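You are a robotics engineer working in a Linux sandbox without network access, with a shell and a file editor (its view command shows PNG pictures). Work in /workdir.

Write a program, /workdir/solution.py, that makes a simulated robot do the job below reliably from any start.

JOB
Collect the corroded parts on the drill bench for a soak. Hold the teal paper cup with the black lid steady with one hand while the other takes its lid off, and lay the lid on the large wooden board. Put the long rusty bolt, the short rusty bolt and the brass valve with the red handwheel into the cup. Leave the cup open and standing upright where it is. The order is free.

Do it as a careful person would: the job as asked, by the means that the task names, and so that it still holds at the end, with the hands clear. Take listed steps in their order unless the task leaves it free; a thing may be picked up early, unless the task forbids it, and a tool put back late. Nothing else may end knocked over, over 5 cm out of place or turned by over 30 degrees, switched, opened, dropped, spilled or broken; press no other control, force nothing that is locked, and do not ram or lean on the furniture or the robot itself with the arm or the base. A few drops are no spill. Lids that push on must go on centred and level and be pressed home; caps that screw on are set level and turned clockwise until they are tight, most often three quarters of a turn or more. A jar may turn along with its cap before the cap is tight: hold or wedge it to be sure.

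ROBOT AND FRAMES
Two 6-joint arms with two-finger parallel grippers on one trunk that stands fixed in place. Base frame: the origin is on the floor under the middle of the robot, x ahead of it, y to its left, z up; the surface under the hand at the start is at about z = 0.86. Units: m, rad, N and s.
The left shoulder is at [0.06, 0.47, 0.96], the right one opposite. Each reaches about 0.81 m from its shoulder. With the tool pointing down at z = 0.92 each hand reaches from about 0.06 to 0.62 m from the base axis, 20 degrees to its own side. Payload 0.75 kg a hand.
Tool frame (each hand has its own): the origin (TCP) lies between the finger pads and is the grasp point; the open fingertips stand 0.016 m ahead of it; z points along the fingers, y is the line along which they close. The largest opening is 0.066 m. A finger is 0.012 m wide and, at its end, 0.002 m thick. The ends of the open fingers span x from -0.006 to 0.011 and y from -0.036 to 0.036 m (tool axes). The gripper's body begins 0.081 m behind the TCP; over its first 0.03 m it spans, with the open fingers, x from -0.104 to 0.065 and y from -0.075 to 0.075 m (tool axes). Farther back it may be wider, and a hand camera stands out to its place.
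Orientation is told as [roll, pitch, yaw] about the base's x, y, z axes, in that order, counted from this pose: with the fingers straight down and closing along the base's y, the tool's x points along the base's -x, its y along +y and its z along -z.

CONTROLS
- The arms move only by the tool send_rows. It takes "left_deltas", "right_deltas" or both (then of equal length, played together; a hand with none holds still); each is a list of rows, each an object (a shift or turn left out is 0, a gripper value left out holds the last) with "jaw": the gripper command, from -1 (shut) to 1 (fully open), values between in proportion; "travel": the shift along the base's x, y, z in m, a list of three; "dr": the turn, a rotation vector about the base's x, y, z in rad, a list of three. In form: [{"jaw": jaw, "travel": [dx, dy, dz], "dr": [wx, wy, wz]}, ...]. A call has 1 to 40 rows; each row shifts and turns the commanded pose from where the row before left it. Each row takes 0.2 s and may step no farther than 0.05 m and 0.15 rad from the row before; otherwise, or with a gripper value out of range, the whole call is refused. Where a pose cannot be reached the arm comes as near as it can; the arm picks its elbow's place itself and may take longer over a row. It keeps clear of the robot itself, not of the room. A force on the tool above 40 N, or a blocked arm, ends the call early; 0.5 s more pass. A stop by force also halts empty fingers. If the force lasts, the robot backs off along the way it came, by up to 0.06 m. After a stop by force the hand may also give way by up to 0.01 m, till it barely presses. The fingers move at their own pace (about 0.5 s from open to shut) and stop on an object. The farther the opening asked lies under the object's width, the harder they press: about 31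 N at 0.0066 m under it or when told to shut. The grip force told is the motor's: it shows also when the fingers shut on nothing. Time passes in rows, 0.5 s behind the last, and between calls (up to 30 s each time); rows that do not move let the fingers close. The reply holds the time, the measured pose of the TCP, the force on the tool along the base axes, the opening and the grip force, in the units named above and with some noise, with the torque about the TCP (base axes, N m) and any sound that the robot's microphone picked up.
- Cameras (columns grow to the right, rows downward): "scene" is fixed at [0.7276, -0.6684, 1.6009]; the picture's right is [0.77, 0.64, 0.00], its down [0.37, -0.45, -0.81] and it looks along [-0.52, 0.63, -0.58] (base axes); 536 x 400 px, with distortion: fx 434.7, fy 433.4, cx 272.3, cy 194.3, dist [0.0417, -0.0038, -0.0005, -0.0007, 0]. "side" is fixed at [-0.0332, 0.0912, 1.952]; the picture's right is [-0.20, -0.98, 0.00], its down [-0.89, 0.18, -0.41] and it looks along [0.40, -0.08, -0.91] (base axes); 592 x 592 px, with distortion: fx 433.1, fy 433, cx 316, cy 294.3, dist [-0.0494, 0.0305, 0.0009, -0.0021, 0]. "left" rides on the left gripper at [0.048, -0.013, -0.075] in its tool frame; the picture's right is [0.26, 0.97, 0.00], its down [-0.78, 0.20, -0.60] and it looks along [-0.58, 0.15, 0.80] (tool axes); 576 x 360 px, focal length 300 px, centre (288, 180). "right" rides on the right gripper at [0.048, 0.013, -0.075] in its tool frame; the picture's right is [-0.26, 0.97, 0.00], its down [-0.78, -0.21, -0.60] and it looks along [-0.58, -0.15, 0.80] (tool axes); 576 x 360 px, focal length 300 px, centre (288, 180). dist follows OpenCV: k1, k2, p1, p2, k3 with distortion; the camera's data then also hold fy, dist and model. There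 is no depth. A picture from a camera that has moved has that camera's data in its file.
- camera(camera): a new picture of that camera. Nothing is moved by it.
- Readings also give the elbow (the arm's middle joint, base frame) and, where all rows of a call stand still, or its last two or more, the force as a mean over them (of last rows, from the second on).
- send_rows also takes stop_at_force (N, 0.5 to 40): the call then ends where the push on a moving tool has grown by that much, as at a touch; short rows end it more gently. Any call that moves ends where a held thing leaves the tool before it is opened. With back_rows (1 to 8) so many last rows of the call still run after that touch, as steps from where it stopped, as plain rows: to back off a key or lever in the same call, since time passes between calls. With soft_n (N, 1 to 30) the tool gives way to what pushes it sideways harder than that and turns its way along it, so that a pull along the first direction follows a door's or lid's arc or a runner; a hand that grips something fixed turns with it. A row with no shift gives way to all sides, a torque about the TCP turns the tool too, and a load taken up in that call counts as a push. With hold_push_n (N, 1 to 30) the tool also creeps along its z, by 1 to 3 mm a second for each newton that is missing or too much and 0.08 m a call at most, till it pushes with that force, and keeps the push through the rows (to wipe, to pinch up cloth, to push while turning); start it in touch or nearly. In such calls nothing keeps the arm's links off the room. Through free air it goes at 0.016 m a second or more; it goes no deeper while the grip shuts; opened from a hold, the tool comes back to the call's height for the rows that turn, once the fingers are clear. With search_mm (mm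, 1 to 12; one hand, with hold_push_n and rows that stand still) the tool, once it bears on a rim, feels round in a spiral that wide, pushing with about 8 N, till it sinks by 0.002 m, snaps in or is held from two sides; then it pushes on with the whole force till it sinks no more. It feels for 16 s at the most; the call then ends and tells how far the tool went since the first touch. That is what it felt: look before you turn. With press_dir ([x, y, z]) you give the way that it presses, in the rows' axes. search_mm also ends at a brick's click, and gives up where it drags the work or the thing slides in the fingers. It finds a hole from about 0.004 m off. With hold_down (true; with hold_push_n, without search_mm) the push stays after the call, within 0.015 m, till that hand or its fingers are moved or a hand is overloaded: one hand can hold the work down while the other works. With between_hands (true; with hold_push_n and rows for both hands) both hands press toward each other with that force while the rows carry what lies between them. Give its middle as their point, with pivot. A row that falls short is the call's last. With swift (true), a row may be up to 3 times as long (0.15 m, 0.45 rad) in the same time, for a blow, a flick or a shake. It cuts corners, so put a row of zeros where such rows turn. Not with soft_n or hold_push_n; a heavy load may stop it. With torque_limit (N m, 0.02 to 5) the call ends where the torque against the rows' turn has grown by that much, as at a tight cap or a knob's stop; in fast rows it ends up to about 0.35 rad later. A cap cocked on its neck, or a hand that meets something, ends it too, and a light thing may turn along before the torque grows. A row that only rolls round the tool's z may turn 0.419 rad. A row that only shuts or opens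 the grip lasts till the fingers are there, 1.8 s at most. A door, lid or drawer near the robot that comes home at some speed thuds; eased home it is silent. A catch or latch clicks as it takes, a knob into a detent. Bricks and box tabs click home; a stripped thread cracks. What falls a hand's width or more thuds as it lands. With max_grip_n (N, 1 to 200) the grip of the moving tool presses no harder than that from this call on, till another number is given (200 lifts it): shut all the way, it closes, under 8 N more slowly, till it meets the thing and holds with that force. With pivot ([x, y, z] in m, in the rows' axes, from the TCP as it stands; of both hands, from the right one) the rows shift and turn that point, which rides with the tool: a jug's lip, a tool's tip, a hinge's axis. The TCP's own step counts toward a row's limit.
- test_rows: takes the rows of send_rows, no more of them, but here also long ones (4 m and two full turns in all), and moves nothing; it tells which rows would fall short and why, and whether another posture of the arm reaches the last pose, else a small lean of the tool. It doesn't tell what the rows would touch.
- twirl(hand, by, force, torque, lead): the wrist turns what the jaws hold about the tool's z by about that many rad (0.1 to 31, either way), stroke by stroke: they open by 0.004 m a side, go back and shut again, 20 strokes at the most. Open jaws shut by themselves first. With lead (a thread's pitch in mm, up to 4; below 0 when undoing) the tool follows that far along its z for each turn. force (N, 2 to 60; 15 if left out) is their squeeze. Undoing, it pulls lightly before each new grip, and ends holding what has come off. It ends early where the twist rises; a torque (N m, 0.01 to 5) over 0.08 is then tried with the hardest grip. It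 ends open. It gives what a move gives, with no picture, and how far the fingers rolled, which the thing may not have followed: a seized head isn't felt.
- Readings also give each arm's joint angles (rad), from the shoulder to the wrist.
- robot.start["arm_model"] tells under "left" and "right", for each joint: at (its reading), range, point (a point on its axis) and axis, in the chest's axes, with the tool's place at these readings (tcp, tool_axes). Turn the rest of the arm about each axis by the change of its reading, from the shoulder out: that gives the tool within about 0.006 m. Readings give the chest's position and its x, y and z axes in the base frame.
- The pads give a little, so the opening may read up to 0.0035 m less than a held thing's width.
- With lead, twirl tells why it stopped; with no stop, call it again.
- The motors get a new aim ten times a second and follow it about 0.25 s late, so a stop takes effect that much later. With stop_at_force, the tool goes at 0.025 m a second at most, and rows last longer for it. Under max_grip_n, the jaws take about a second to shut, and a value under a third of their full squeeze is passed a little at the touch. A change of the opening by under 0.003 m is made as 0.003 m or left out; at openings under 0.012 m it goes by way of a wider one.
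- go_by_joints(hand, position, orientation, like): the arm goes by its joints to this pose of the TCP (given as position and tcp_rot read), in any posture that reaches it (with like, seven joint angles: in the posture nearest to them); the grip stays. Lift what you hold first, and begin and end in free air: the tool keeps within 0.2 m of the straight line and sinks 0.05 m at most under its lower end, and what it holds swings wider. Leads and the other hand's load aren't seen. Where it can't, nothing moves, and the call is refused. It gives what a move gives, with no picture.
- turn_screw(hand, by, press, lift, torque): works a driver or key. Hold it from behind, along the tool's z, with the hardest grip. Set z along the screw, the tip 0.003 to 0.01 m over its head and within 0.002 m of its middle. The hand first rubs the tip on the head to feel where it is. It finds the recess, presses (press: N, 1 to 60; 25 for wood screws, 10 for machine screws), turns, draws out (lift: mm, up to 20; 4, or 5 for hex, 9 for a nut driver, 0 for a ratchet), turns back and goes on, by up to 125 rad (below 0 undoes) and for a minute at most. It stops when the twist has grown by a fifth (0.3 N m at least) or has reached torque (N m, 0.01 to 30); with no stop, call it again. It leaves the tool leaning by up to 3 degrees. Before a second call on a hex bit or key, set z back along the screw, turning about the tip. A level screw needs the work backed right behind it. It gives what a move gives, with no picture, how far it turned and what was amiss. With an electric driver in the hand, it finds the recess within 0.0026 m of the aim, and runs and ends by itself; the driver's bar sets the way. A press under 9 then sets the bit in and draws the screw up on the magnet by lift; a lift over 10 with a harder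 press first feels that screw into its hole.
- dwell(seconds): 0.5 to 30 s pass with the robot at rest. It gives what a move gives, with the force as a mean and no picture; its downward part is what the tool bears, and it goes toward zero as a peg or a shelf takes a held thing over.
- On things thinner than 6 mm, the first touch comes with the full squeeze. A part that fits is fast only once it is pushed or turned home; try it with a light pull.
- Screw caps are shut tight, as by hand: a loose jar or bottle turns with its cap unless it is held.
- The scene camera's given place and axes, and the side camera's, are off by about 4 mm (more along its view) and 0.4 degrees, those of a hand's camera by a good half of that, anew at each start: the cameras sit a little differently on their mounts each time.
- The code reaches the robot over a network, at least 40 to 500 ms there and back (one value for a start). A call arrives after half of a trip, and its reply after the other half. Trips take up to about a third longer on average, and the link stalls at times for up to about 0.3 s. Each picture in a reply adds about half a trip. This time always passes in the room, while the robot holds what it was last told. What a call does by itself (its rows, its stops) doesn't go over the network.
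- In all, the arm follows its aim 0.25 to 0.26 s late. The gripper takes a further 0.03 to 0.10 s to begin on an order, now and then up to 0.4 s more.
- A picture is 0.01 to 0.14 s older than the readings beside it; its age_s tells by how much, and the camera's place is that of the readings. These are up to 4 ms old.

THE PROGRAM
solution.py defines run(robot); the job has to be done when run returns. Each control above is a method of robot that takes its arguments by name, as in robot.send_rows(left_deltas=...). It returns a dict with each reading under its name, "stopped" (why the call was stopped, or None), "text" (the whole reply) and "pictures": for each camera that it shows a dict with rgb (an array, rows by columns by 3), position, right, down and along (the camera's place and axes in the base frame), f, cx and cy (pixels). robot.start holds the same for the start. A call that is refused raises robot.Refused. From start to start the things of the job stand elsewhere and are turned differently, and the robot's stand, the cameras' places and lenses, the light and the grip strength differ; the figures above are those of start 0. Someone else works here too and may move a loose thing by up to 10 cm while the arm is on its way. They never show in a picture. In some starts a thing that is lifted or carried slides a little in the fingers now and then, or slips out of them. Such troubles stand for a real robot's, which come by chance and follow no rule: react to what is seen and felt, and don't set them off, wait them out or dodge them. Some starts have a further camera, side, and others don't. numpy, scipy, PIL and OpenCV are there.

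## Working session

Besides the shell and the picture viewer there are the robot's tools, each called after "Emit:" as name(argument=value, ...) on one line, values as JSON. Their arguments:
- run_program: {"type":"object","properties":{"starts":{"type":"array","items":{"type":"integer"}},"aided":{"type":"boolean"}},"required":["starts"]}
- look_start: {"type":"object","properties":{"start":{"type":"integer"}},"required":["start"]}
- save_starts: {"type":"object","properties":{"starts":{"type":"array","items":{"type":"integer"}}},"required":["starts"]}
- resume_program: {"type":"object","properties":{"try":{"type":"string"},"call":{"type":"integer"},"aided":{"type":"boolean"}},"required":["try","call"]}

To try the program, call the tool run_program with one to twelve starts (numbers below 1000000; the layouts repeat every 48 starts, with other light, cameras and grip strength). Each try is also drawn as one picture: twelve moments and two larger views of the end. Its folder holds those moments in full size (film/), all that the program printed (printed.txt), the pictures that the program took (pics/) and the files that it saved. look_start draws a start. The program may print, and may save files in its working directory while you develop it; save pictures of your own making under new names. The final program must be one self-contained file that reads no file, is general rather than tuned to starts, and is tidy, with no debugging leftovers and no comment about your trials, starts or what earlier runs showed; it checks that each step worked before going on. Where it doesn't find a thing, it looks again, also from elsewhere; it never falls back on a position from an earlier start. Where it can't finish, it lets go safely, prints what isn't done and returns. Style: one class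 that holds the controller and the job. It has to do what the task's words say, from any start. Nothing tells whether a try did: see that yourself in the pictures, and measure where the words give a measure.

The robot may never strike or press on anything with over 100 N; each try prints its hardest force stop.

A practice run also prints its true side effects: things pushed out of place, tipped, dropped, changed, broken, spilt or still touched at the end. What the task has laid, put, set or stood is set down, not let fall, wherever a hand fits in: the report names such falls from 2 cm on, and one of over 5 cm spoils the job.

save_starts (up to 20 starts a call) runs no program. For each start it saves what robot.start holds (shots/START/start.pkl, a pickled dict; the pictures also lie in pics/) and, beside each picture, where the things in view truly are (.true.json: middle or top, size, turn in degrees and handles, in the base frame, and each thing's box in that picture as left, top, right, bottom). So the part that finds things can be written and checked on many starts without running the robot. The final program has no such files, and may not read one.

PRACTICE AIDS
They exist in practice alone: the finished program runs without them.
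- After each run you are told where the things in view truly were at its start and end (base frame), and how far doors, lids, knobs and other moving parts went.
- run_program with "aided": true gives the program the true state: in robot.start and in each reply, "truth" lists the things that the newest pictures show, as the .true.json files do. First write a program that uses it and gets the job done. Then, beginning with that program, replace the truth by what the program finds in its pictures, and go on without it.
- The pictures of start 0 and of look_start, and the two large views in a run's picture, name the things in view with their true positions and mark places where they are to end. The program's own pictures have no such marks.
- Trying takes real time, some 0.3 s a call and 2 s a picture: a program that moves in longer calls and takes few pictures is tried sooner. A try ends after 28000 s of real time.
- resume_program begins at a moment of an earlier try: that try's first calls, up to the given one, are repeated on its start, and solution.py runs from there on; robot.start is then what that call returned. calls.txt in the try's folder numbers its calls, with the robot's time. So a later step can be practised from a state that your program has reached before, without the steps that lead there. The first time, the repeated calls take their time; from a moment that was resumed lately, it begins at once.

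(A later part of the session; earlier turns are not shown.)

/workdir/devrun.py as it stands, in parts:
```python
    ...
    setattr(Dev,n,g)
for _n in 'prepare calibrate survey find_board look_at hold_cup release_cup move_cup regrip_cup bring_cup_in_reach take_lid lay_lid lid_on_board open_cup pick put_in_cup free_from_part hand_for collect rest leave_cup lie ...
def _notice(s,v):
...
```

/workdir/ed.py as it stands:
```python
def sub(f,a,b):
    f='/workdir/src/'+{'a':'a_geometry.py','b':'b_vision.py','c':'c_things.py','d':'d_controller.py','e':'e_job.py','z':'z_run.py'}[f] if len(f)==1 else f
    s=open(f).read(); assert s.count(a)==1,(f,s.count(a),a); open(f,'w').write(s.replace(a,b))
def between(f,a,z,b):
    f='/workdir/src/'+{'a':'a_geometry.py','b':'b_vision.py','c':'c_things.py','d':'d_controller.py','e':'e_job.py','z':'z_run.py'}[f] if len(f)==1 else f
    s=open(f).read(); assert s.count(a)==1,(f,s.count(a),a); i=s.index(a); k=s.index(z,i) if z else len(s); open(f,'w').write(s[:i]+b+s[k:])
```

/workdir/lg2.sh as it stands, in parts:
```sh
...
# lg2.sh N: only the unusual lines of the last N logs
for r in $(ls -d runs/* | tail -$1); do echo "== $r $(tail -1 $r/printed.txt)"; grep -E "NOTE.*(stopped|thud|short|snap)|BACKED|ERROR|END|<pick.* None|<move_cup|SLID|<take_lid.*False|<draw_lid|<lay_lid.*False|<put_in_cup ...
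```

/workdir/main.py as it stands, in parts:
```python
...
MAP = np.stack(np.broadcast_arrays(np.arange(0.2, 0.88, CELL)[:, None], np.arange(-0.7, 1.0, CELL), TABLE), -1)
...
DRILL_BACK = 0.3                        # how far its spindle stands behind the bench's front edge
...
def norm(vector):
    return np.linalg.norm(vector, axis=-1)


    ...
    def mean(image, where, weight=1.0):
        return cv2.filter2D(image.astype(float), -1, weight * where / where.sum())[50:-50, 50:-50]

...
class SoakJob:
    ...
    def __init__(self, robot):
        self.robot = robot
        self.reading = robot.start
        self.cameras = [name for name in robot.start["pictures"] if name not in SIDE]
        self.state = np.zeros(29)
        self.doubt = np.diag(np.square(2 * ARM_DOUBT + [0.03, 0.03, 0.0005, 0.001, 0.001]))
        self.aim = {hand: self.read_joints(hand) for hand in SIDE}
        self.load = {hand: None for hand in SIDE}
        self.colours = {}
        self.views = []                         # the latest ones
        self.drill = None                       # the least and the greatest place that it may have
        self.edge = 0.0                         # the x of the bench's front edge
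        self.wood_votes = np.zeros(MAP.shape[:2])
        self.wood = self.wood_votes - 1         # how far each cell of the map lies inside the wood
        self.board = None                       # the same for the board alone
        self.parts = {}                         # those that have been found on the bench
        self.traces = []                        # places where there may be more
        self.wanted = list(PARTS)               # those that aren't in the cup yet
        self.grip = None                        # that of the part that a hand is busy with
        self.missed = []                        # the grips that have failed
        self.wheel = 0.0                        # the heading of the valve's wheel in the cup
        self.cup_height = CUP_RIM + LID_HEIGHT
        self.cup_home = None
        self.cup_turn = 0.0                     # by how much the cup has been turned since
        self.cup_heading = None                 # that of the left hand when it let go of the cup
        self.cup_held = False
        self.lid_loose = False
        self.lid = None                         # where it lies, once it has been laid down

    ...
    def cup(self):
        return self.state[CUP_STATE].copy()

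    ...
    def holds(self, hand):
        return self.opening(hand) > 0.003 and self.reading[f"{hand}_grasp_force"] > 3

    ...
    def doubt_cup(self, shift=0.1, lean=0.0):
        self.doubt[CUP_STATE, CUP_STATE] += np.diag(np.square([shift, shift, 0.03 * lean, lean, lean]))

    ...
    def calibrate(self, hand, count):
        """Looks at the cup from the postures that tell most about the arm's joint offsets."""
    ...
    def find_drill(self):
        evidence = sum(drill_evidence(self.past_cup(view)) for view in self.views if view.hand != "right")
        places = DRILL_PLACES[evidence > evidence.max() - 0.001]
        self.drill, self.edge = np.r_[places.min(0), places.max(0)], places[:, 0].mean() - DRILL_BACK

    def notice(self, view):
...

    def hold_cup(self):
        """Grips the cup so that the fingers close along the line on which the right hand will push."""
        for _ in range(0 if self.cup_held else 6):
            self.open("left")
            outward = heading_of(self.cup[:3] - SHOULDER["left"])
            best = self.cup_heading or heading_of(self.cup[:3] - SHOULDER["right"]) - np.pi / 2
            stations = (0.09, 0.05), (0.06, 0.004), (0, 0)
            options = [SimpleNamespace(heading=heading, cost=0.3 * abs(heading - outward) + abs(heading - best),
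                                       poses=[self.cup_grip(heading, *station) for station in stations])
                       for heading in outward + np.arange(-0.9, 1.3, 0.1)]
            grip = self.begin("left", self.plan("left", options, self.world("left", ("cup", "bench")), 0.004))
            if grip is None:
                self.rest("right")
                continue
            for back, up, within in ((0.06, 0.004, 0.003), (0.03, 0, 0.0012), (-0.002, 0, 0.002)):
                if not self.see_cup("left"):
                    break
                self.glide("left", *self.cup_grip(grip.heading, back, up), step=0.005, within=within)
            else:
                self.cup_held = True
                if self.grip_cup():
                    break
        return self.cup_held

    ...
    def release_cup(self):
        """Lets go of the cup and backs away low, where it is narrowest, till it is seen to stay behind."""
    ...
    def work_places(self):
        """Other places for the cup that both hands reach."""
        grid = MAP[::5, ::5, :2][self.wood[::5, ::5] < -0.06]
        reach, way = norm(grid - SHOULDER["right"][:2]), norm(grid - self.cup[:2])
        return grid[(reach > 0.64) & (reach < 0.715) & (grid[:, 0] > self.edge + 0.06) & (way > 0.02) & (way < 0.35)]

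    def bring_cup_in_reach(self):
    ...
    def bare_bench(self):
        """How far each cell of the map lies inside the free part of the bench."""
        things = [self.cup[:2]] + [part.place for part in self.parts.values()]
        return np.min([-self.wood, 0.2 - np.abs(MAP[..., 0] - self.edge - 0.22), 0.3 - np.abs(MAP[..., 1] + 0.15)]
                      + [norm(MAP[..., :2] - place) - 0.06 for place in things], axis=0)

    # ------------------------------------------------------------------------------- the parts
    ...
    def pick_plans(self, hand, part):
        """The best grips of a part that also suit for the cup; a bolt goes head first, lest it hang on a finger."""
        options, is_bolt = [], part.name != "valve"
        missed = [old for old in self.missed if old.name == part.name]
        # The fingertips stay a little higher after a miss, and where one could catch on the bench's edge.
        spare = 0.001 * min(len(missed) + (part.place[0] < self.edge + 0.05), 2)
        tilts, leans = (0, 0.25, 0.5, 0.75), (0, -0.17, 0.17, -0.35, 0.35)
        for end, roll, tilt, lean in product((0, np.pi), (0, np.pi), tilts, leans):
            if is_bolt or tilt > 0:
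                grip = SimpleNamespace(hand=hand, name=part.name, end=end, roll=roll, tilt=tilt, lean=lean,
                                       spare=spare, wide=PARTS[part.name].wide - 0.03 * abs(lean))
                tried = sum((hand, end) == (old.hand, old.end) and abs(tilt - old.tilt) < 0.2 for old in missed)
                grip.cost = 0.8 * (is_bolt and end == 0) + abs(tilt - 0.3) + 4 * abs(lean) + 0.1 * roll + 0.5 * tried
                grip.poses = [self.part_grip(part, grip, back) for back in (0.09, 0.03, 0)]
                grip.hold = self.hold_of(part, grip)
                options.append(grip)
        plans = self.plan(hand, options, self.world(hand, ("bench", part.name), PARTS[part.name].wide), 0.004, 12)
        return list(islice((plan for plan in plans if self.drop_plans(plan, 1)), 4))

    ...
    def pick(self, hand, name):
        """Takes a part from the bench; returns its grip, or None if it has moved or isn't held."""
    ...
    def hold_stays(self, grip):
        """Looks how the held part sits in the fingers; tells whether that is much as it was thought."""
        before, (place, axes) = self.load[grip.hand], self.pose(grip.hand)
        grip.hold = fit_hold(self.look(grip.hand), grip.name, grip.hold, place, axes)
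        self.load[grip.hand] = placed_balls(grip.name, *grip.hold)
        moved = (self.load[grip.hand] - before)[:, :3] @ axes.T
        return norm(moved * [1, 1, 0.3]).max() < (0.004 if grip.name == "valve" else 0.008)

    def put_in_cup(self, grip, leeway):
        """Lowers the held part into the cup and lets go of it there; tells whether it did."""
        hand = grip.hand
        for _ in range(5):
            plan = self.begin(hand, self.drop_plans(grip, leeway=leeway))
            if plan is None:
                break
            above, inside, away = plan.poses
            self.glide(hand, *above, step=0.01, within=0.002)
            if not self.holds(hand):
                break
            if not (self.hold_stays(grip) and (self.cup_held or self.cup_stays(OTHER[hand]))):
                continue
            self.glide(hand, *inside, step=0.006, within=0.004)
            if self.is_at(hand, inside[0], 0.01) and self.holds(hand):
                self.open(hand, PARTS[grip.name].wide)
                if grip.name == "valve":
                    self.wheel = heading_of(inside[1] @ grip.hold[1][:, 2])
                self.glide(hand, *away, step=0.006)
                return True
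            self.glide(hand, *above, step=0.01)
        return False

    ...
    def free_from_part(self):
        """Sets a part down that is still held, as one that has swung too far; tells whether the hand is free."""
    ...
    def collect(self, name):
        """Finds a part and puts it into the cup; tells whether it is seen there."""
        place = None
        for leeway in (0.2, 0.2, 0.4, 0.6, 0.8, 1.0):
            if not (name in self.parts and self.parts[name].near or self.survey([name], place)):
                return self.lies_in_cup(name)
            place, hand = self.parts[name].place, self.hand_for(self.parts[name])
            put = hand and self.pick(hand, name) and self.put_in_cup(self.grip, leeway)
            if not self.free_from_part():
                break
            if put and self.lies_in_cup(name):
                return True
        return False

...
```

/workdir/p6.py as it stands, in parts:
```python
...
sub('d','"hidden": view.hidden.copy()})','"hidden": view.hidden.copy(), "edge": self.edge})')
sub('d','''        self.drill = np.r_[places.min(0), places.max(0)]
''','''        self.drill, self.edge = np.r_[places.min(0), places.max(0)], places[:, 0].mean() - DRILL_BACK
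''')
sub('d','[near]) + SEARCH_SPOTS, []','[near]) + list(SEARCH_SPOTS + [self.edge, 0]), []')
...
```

View /workdir/view/c.png

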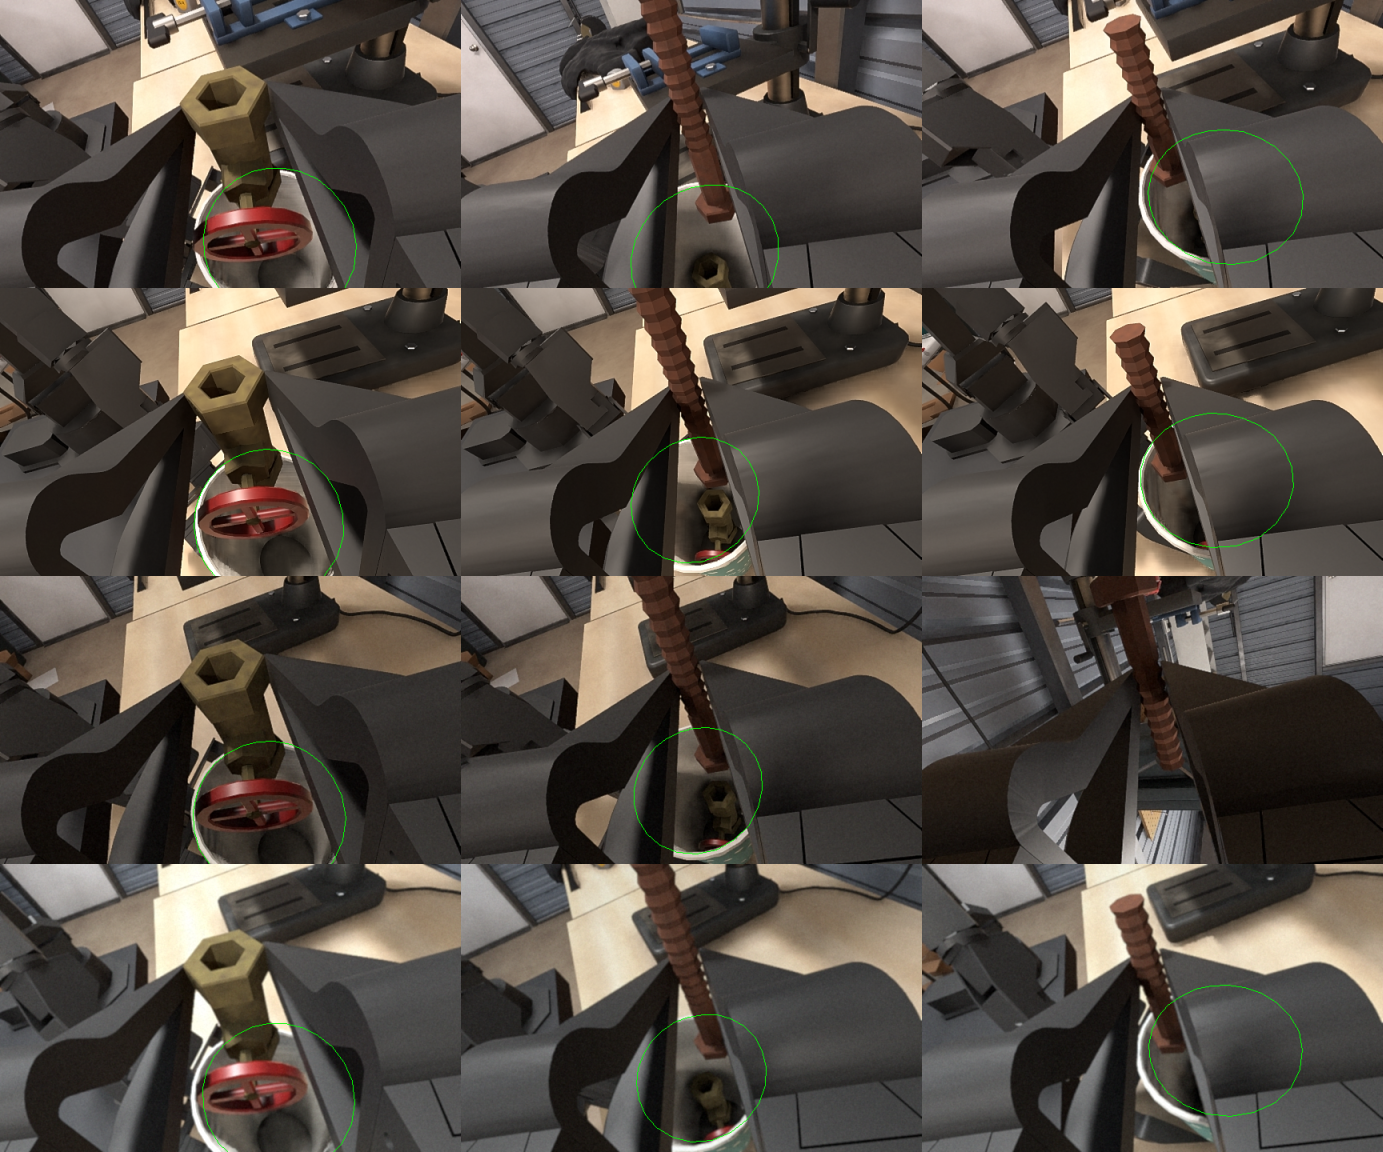

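```bash
cd /workdir && grep -n "self.edge" src/*.py | cut -c1-170 && python - <<'E'
from ed import *
sub('d','''        self.edge = 0.0                         # the x of the bench's front edge
''','''        self.edge = self.sure_edge = 0.0        # the least and the greatest x of the bench's front edge
''')
sub('d','''        self.drill, self.edge = np.r_[places.min(0), places.max(0)], places[:, 0].mean() - DRILL_BACK
''','''        self.drill = np.r_[places.min(0), places.max(0)]
        self.edge, self.sure_edge = self.drill[::3] - DRILL_BACK
''')
sub('e','''        return grid[(reach > 0.64) & (reach < 0.715) & (grid[:, 0] > self.edge + 0.06) & (way > 0.02) & (way < 0.35)]
''','''        on_bench = grid[:, 0] > self.sure_edge + 0.06
        return grid[on_bench & (reach > 0.64) & (reach < 0.715) & (way > 0.02) & (way < 0.35)]
''')
sub('e','''        return np.min([-self.wood, 0.2 - np.abs(MAP[..., 0] - self.edge - 0.22), 0.3 - np.abs(MAP[..., 1] + 0.15)]
                      + [norm(MAP[..., :2] - place) - 0.06 for place in things], axis=0)
''','''        x, y = MAP[..., 0] - self.sure_edge, MAP[..., 1]
        return np.min([-self.wood, 0.2 - np.abs(x - 0.22), 0.3 - np.abs(y + 0.15)]
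                      + [norm(MAP[..., :2] - place) - 0.06 for place in things], axis=0)
''')
sub('e','''(part.place[0] < self.edge + 0.05)''','''(part.place[0] < self.sure_edge + 0.05)''')
sub('e','''    def hold_cup(self):
''','''    def check_cup(self, hand):
        """Sights the cup anew, as a part may have knocked it askew or out of the left hand."""
        if not self.holds("left"):
            self.release_cup()
        self.doubt_cup(0.003, 0.02)
        self.calibrate(hand, 1)

    def hold_cup(self):
''')
sub('e','''            if not self.holds(hand):
                break
            if not (self.hold_stays(grip) and''','''            if not self.holds(hand) or self.cup_held and not self.holds("left"):
                break
            if not (self.hold_stays(grip) and''')
sub('e','''            put = hand and self.pick(hand, name) and self.put_in_cup(self.grip, leeway)
            if not self.free_from_part():
                break
''','''            grip = hand and self.pick(hand, name)
            put = grip and self.put_in_cup(grip, leeway)
            if not self.free_from_part():
                break
            if grip:
                self.check_cup(hand)
''')
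E
python -c "import devrun"; awk 'length>120' main.py; sed -i 's/draw_lid cup_stays/draw_lid cup_stays check_cup/' devrun.py; grep -n "check_cup" devrun.py | cut -c1-80; grep -E "sight" runs/075_start233/log.txt | sed -n '9,40p' | cut -c1-150
```

```text
src/d_controller.py:17:        self.edge = 0.0                         # the x of the bench's front edge
src/d_controller.py:413:        view = SimpleNamespace(**{**vars(view), "hidden": view.hidden.copy(), "edge": self.edge, "cup": self.cup})
src/d_controller.py:423:        self.drill, self.edge = np.r_[places.min(0), places.max(0)], places[:, 0].mean() - DRILL_BACK
src/d_controller.py:473:        spots, visited = ([] if near is None else [near]) + list(SEARCH_SPOTS + [self.edge, 0]), []
src/d_controller.py:487:        for spot in [None, *(SEARCH_SPOTS[::-1] + [self.edge, 0])]:
src/e_job.py:130:        return grid[(reach > 0.64) & (reach < 0.715) & (grid[:, 0] > self.edge + 0.06) & (way > 0.02) & (way < 0.35)]
src/e_job.py:306:        return np.min([-self.wood, 0.2 - np.abs(MAP[..., 0] - self.edge - 0.22), 0.3 - np.abs(MAP[..., 1] + 0.15)]
src/e_job.py:318:        inward = unit(([self.edge + 0.2, 0.2 * SIDE[grip.hand], 0] - point) * [1, 1, 0])
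src/e_job.py:331:        spare = 0.001 * min(len(missed) + (part.place[0] < self.edge + 0.05), 2)
75:for _n in 'prepare calibrate survey find_board look_at hold_cup release_cup m
 63    83   sight left True False [378,168,940] [-0. -0.] cup[381,168,941]y83t0
 65    87   sight left True False [378,168,940] [-0. -0.] cup[381,168,941]y83t0
 68    90   sight left True False [378,168,940] [-0. -0.] cup[381,168,941]y83t0
 79   105   sight right True False [380,166,941] [-0.1 -0.3] cup[382,166,941]y82t0
128   178  sight right True False [381,165,941] [-0.1 -0.1] cup[384,166,941]y80t0
373   542    sight left True True [408,145,941] [-0.  -0.1] cup[411,145,941]y113t0
672   900   sight left True False [408,145,941] [-0.1  0. ] cup[411,145,941]y113t0
674   904   sight left True False [408,145,941] [-0.1  0. ] cup[411,145,941]y113t0
679   910   sight left True False [408,145,941] [-0.1  0. ] cup[411,145,941]y113t0
705   940   sight left True False [383,164,941] [-0. -0.] cup[386,164,941]y113t0
708   945  sight left True False [383,164,941] [-0. -0.] cup[386,164,941]y113t0
```

```bash
cd /workdir && python - <<'E'
from ed import *
sub('e','''        """Sights the cup anew, as a part may have knocked it askew or out of the left hand."""
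        if not self.holds("left"):
            self.release_cup()
        self.doubt_cup(0.003, 0.02)
        self.calibrate(hand, 1)
''','''        """Sights the cup anew, and lets it stand free if a part has knocked it askew or out of the left hand."""
        self.doubt_cup(0.003, 0.02)
        self.calibrate(hand, 1)
        if norm(self.cup[3:]) > 0.08 or not self.holds("left"):
            self.release_cup()
''')
E
python -c "import devrun"; awk 'length>120' main.py; python -m pyflakes main.py 2>&1 | head; grep -hE "<put_in_cup.* True" runs/07[1-5]*/log.txt | grep -oE "cup\[[-0-9,]*\]y-?[0-9]+t[0-9]+" | grep -oE "t[0-9]+$" | sort | uniq -c; for s in 226 228 235; do echo == $s; grep -E "EASED|<pick|SLID|hover|letgo|opened|NOTE.*stopped|INCUP|END" runs/075_start$s/log.txt | sed -E 's/  +/ /g' | cut -c1-150 | awk '/EASED/{f=1} f' | head -14; done
```

```text
python3.13: No module named pyflakes
    103 t0
      3 t1
== 226
160 214 EASED r [352,-217,969] F [2. 1. 1.] op 0.0 21.9 cup[357,179,941]y109t0 valve[396,-247,877]y152t84
192 259 <pick(right,valve) {end=0.00 roll=0.00 tilt=0.25 lean=0.00} from 176 cup[358,179,941]y108t0 valve[425,-236,960]y152t84
201 272 SLID valve 11 dip 16.0 q [54. 65. 32.] F 12.0
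208 279 hover valve 2 dip 14.0 q [52. 59. 34.] F 30.0
212 286 letgo r [345,174,1040] F [ -1. -0. -12.] op 0.0276 28.1 cup[358,179,941]y108t0 valve[353,174,1012]y-100t90
213 288 opened r [345,173,1052] F [-1. -0. -6.] op 0.0517 0.1 cup[358,179,941]y107t0 valve[354,179,925]y-2t85
219 297 INCUP 219 -9 v[-4,-1,923]y0t85
238 334 NOTE send_rows stopped in row 5 (right hand): the held thing left []
239 337 <pick(right,long bolt) None from 219 cup[358,179,941]y108t1 long bolt[390,-64,868]y25t3
263 367 <pick(right,long bolt) {end=3.14 roll=0.00 tilt=0.00 lean=0.00} from 246 cup[357,178,941]y107t0 long bolt[398,-88,954]y24t2
270 376 hover long bolt 6 dip -3.0 q [ 58. -62. -18.] F 10.0
271 379 letgo r [368,194,1050] F [2. 5. 6.] op 0.0109 27.8 cup[358,179,941]y107t0 long bolt[364,201,1047]y66t88
272 381 opened r [367,194,1049] F [2. 4. 6.] op 0.0342 0.4 cup[358,179,941]y107t0 long bolt[368,192,920]y-59t90
278 389 INCUP 278 -9 v[-4,0,914]y-13t85 l[8,15,920]y78t89
== 228
169 237 EASED r [452,-239,976] F [5. 2. 3.] op 0.0 21.7 cup[417,136,941]y171t0 valve[383,-223,877]y-63t84
195 273 <pick(right,valve) {end=3.14 roll=0.00 tilt=0.25 lean=0.00} from 182 cup[416,137,941]y171t0 valve[415,-238,959]y-63t88
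204 285 SLID valve 13 dip 21.0 q [ 60. -120. -20.] F 12.0
211 293 hover valve 0 dip 21.0 q [ 50. -147. -31.] F 26.0
215 300 letgo r [432,128,1042] F [ -0. 3. -10.] op 0.0274 27.2 cup[416,137,941]y171t0 valve[418,136,1012]y98t91
216 302 opened r [432,127,1053] F [ 0. 3. -7.] op 0.0525 0.0 cup[417,137,941]y172t1 valve[420,135,923]y-18t84
222 310 INCUP 222 168 v[-3,0,922]y-15t85
242 341 <pick(right,long bolt) {end=3.14 roll=0.00 tilt=0.75 lean=0.00} from 222 cup[416,136,941]y172t0 long bolt[467,-45,931]y-63t3
248 352 SLID long bolt 15 dip 39.0 q [ 49. -20. 41.] F 12.0
252 356 hover long bolt 1 dip 39.0 q [ 48. -18. 45.] F 9.0
255 362 letgo r [400,108,1042] F [ 0. -1. -10.] op 0.0111 27.3 cup[416,136,941]y172t0 long bolt[407,117,1021]y-133t97
256 363 opened r [400,107,1046] F [ 3. 4. -6.] op 0.034 0.1 cup[416,136,941]y171t0 long bolt[402,127,920]y-29t90
261 370 INCUP 261 168 v[-3,0,915]y-20t85 l[12,11,920]y-142t90
279 399 <pick(right,short bolt) {end=3.14 roll=0.00 tilt=0.25 lean=0.00} from 261 cup[416,137,941]y172t0 short bolt[428,-122,953]y-63t4
== 235
147 220 EASED r [427,-387,972] F [ -0. -0. -11.] op 0.0273 25.0 cup[388,96,941]y-116t0 valve[415,-378,926]y-133t111
156 231 SLID valve 101 dip 58.0 q [71. 78. 31.] F 21.0
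163 242 hover valve 1 dip 58.0 q [43. -0. 62.] F 33.0
167 250 letgo r [386,73,1040] F [ 5. 2. -8.] op 0.0273 23.8 cup[387,97,942]y-115t1 valve[382,100,998]y47t87
168 252 opened r [379,77,1050] F [ 6. 8. -2.] op 0.0525 0.1 cup[388,96,941]y-115t0 valve[386,94,938]y66t86
175 263 INCUP 175 59 v[-3,1,928]y65t85
192 292 <pick(right,long bolt) {end=3.14 roll=0.00 tilt=0.25 lean=0.00} from 175 cup[388,95,941]y-115t0 long bolt[398,-103,954]y-72t2
198 301 hover long bolt 7 dip 13.0 q [74. 79. 29.] F 11.0
199 304 letgo r [379,101,1036] F [0. 2. 3.] op 0.0109 25.5 cup[388,95,941]y-115t0 long bolt[371,117,1027]y87t88
200 306 opened r [379,101,1036] F [1. 2. 5.] op 0.0339 0.3 cup[388,96,941]y-115t0 long bolt[365,113,990]y162t91
207 316 INCUP 207 59 v[-3,-1,917]y74t85 l[2,16,920]y-124t90
222 342 <pick(right,short bolt) {end=3.14 roll=0.00 tilt=0.00 lean=0.00} from 207 cup[388,96,941]y-115t0 short bolt[475,-201,959]y-36t3
229 353 hover short bolt 3 dip -1.0 q [ 86. -42. -29.] F 7.0
230 355 letgo r [413,81,1047] F [-0. 2. 5.] op 0.0109 25.6 cup[388,95,941]y-115t0 short bolt[407,94,1040]y75t86
```

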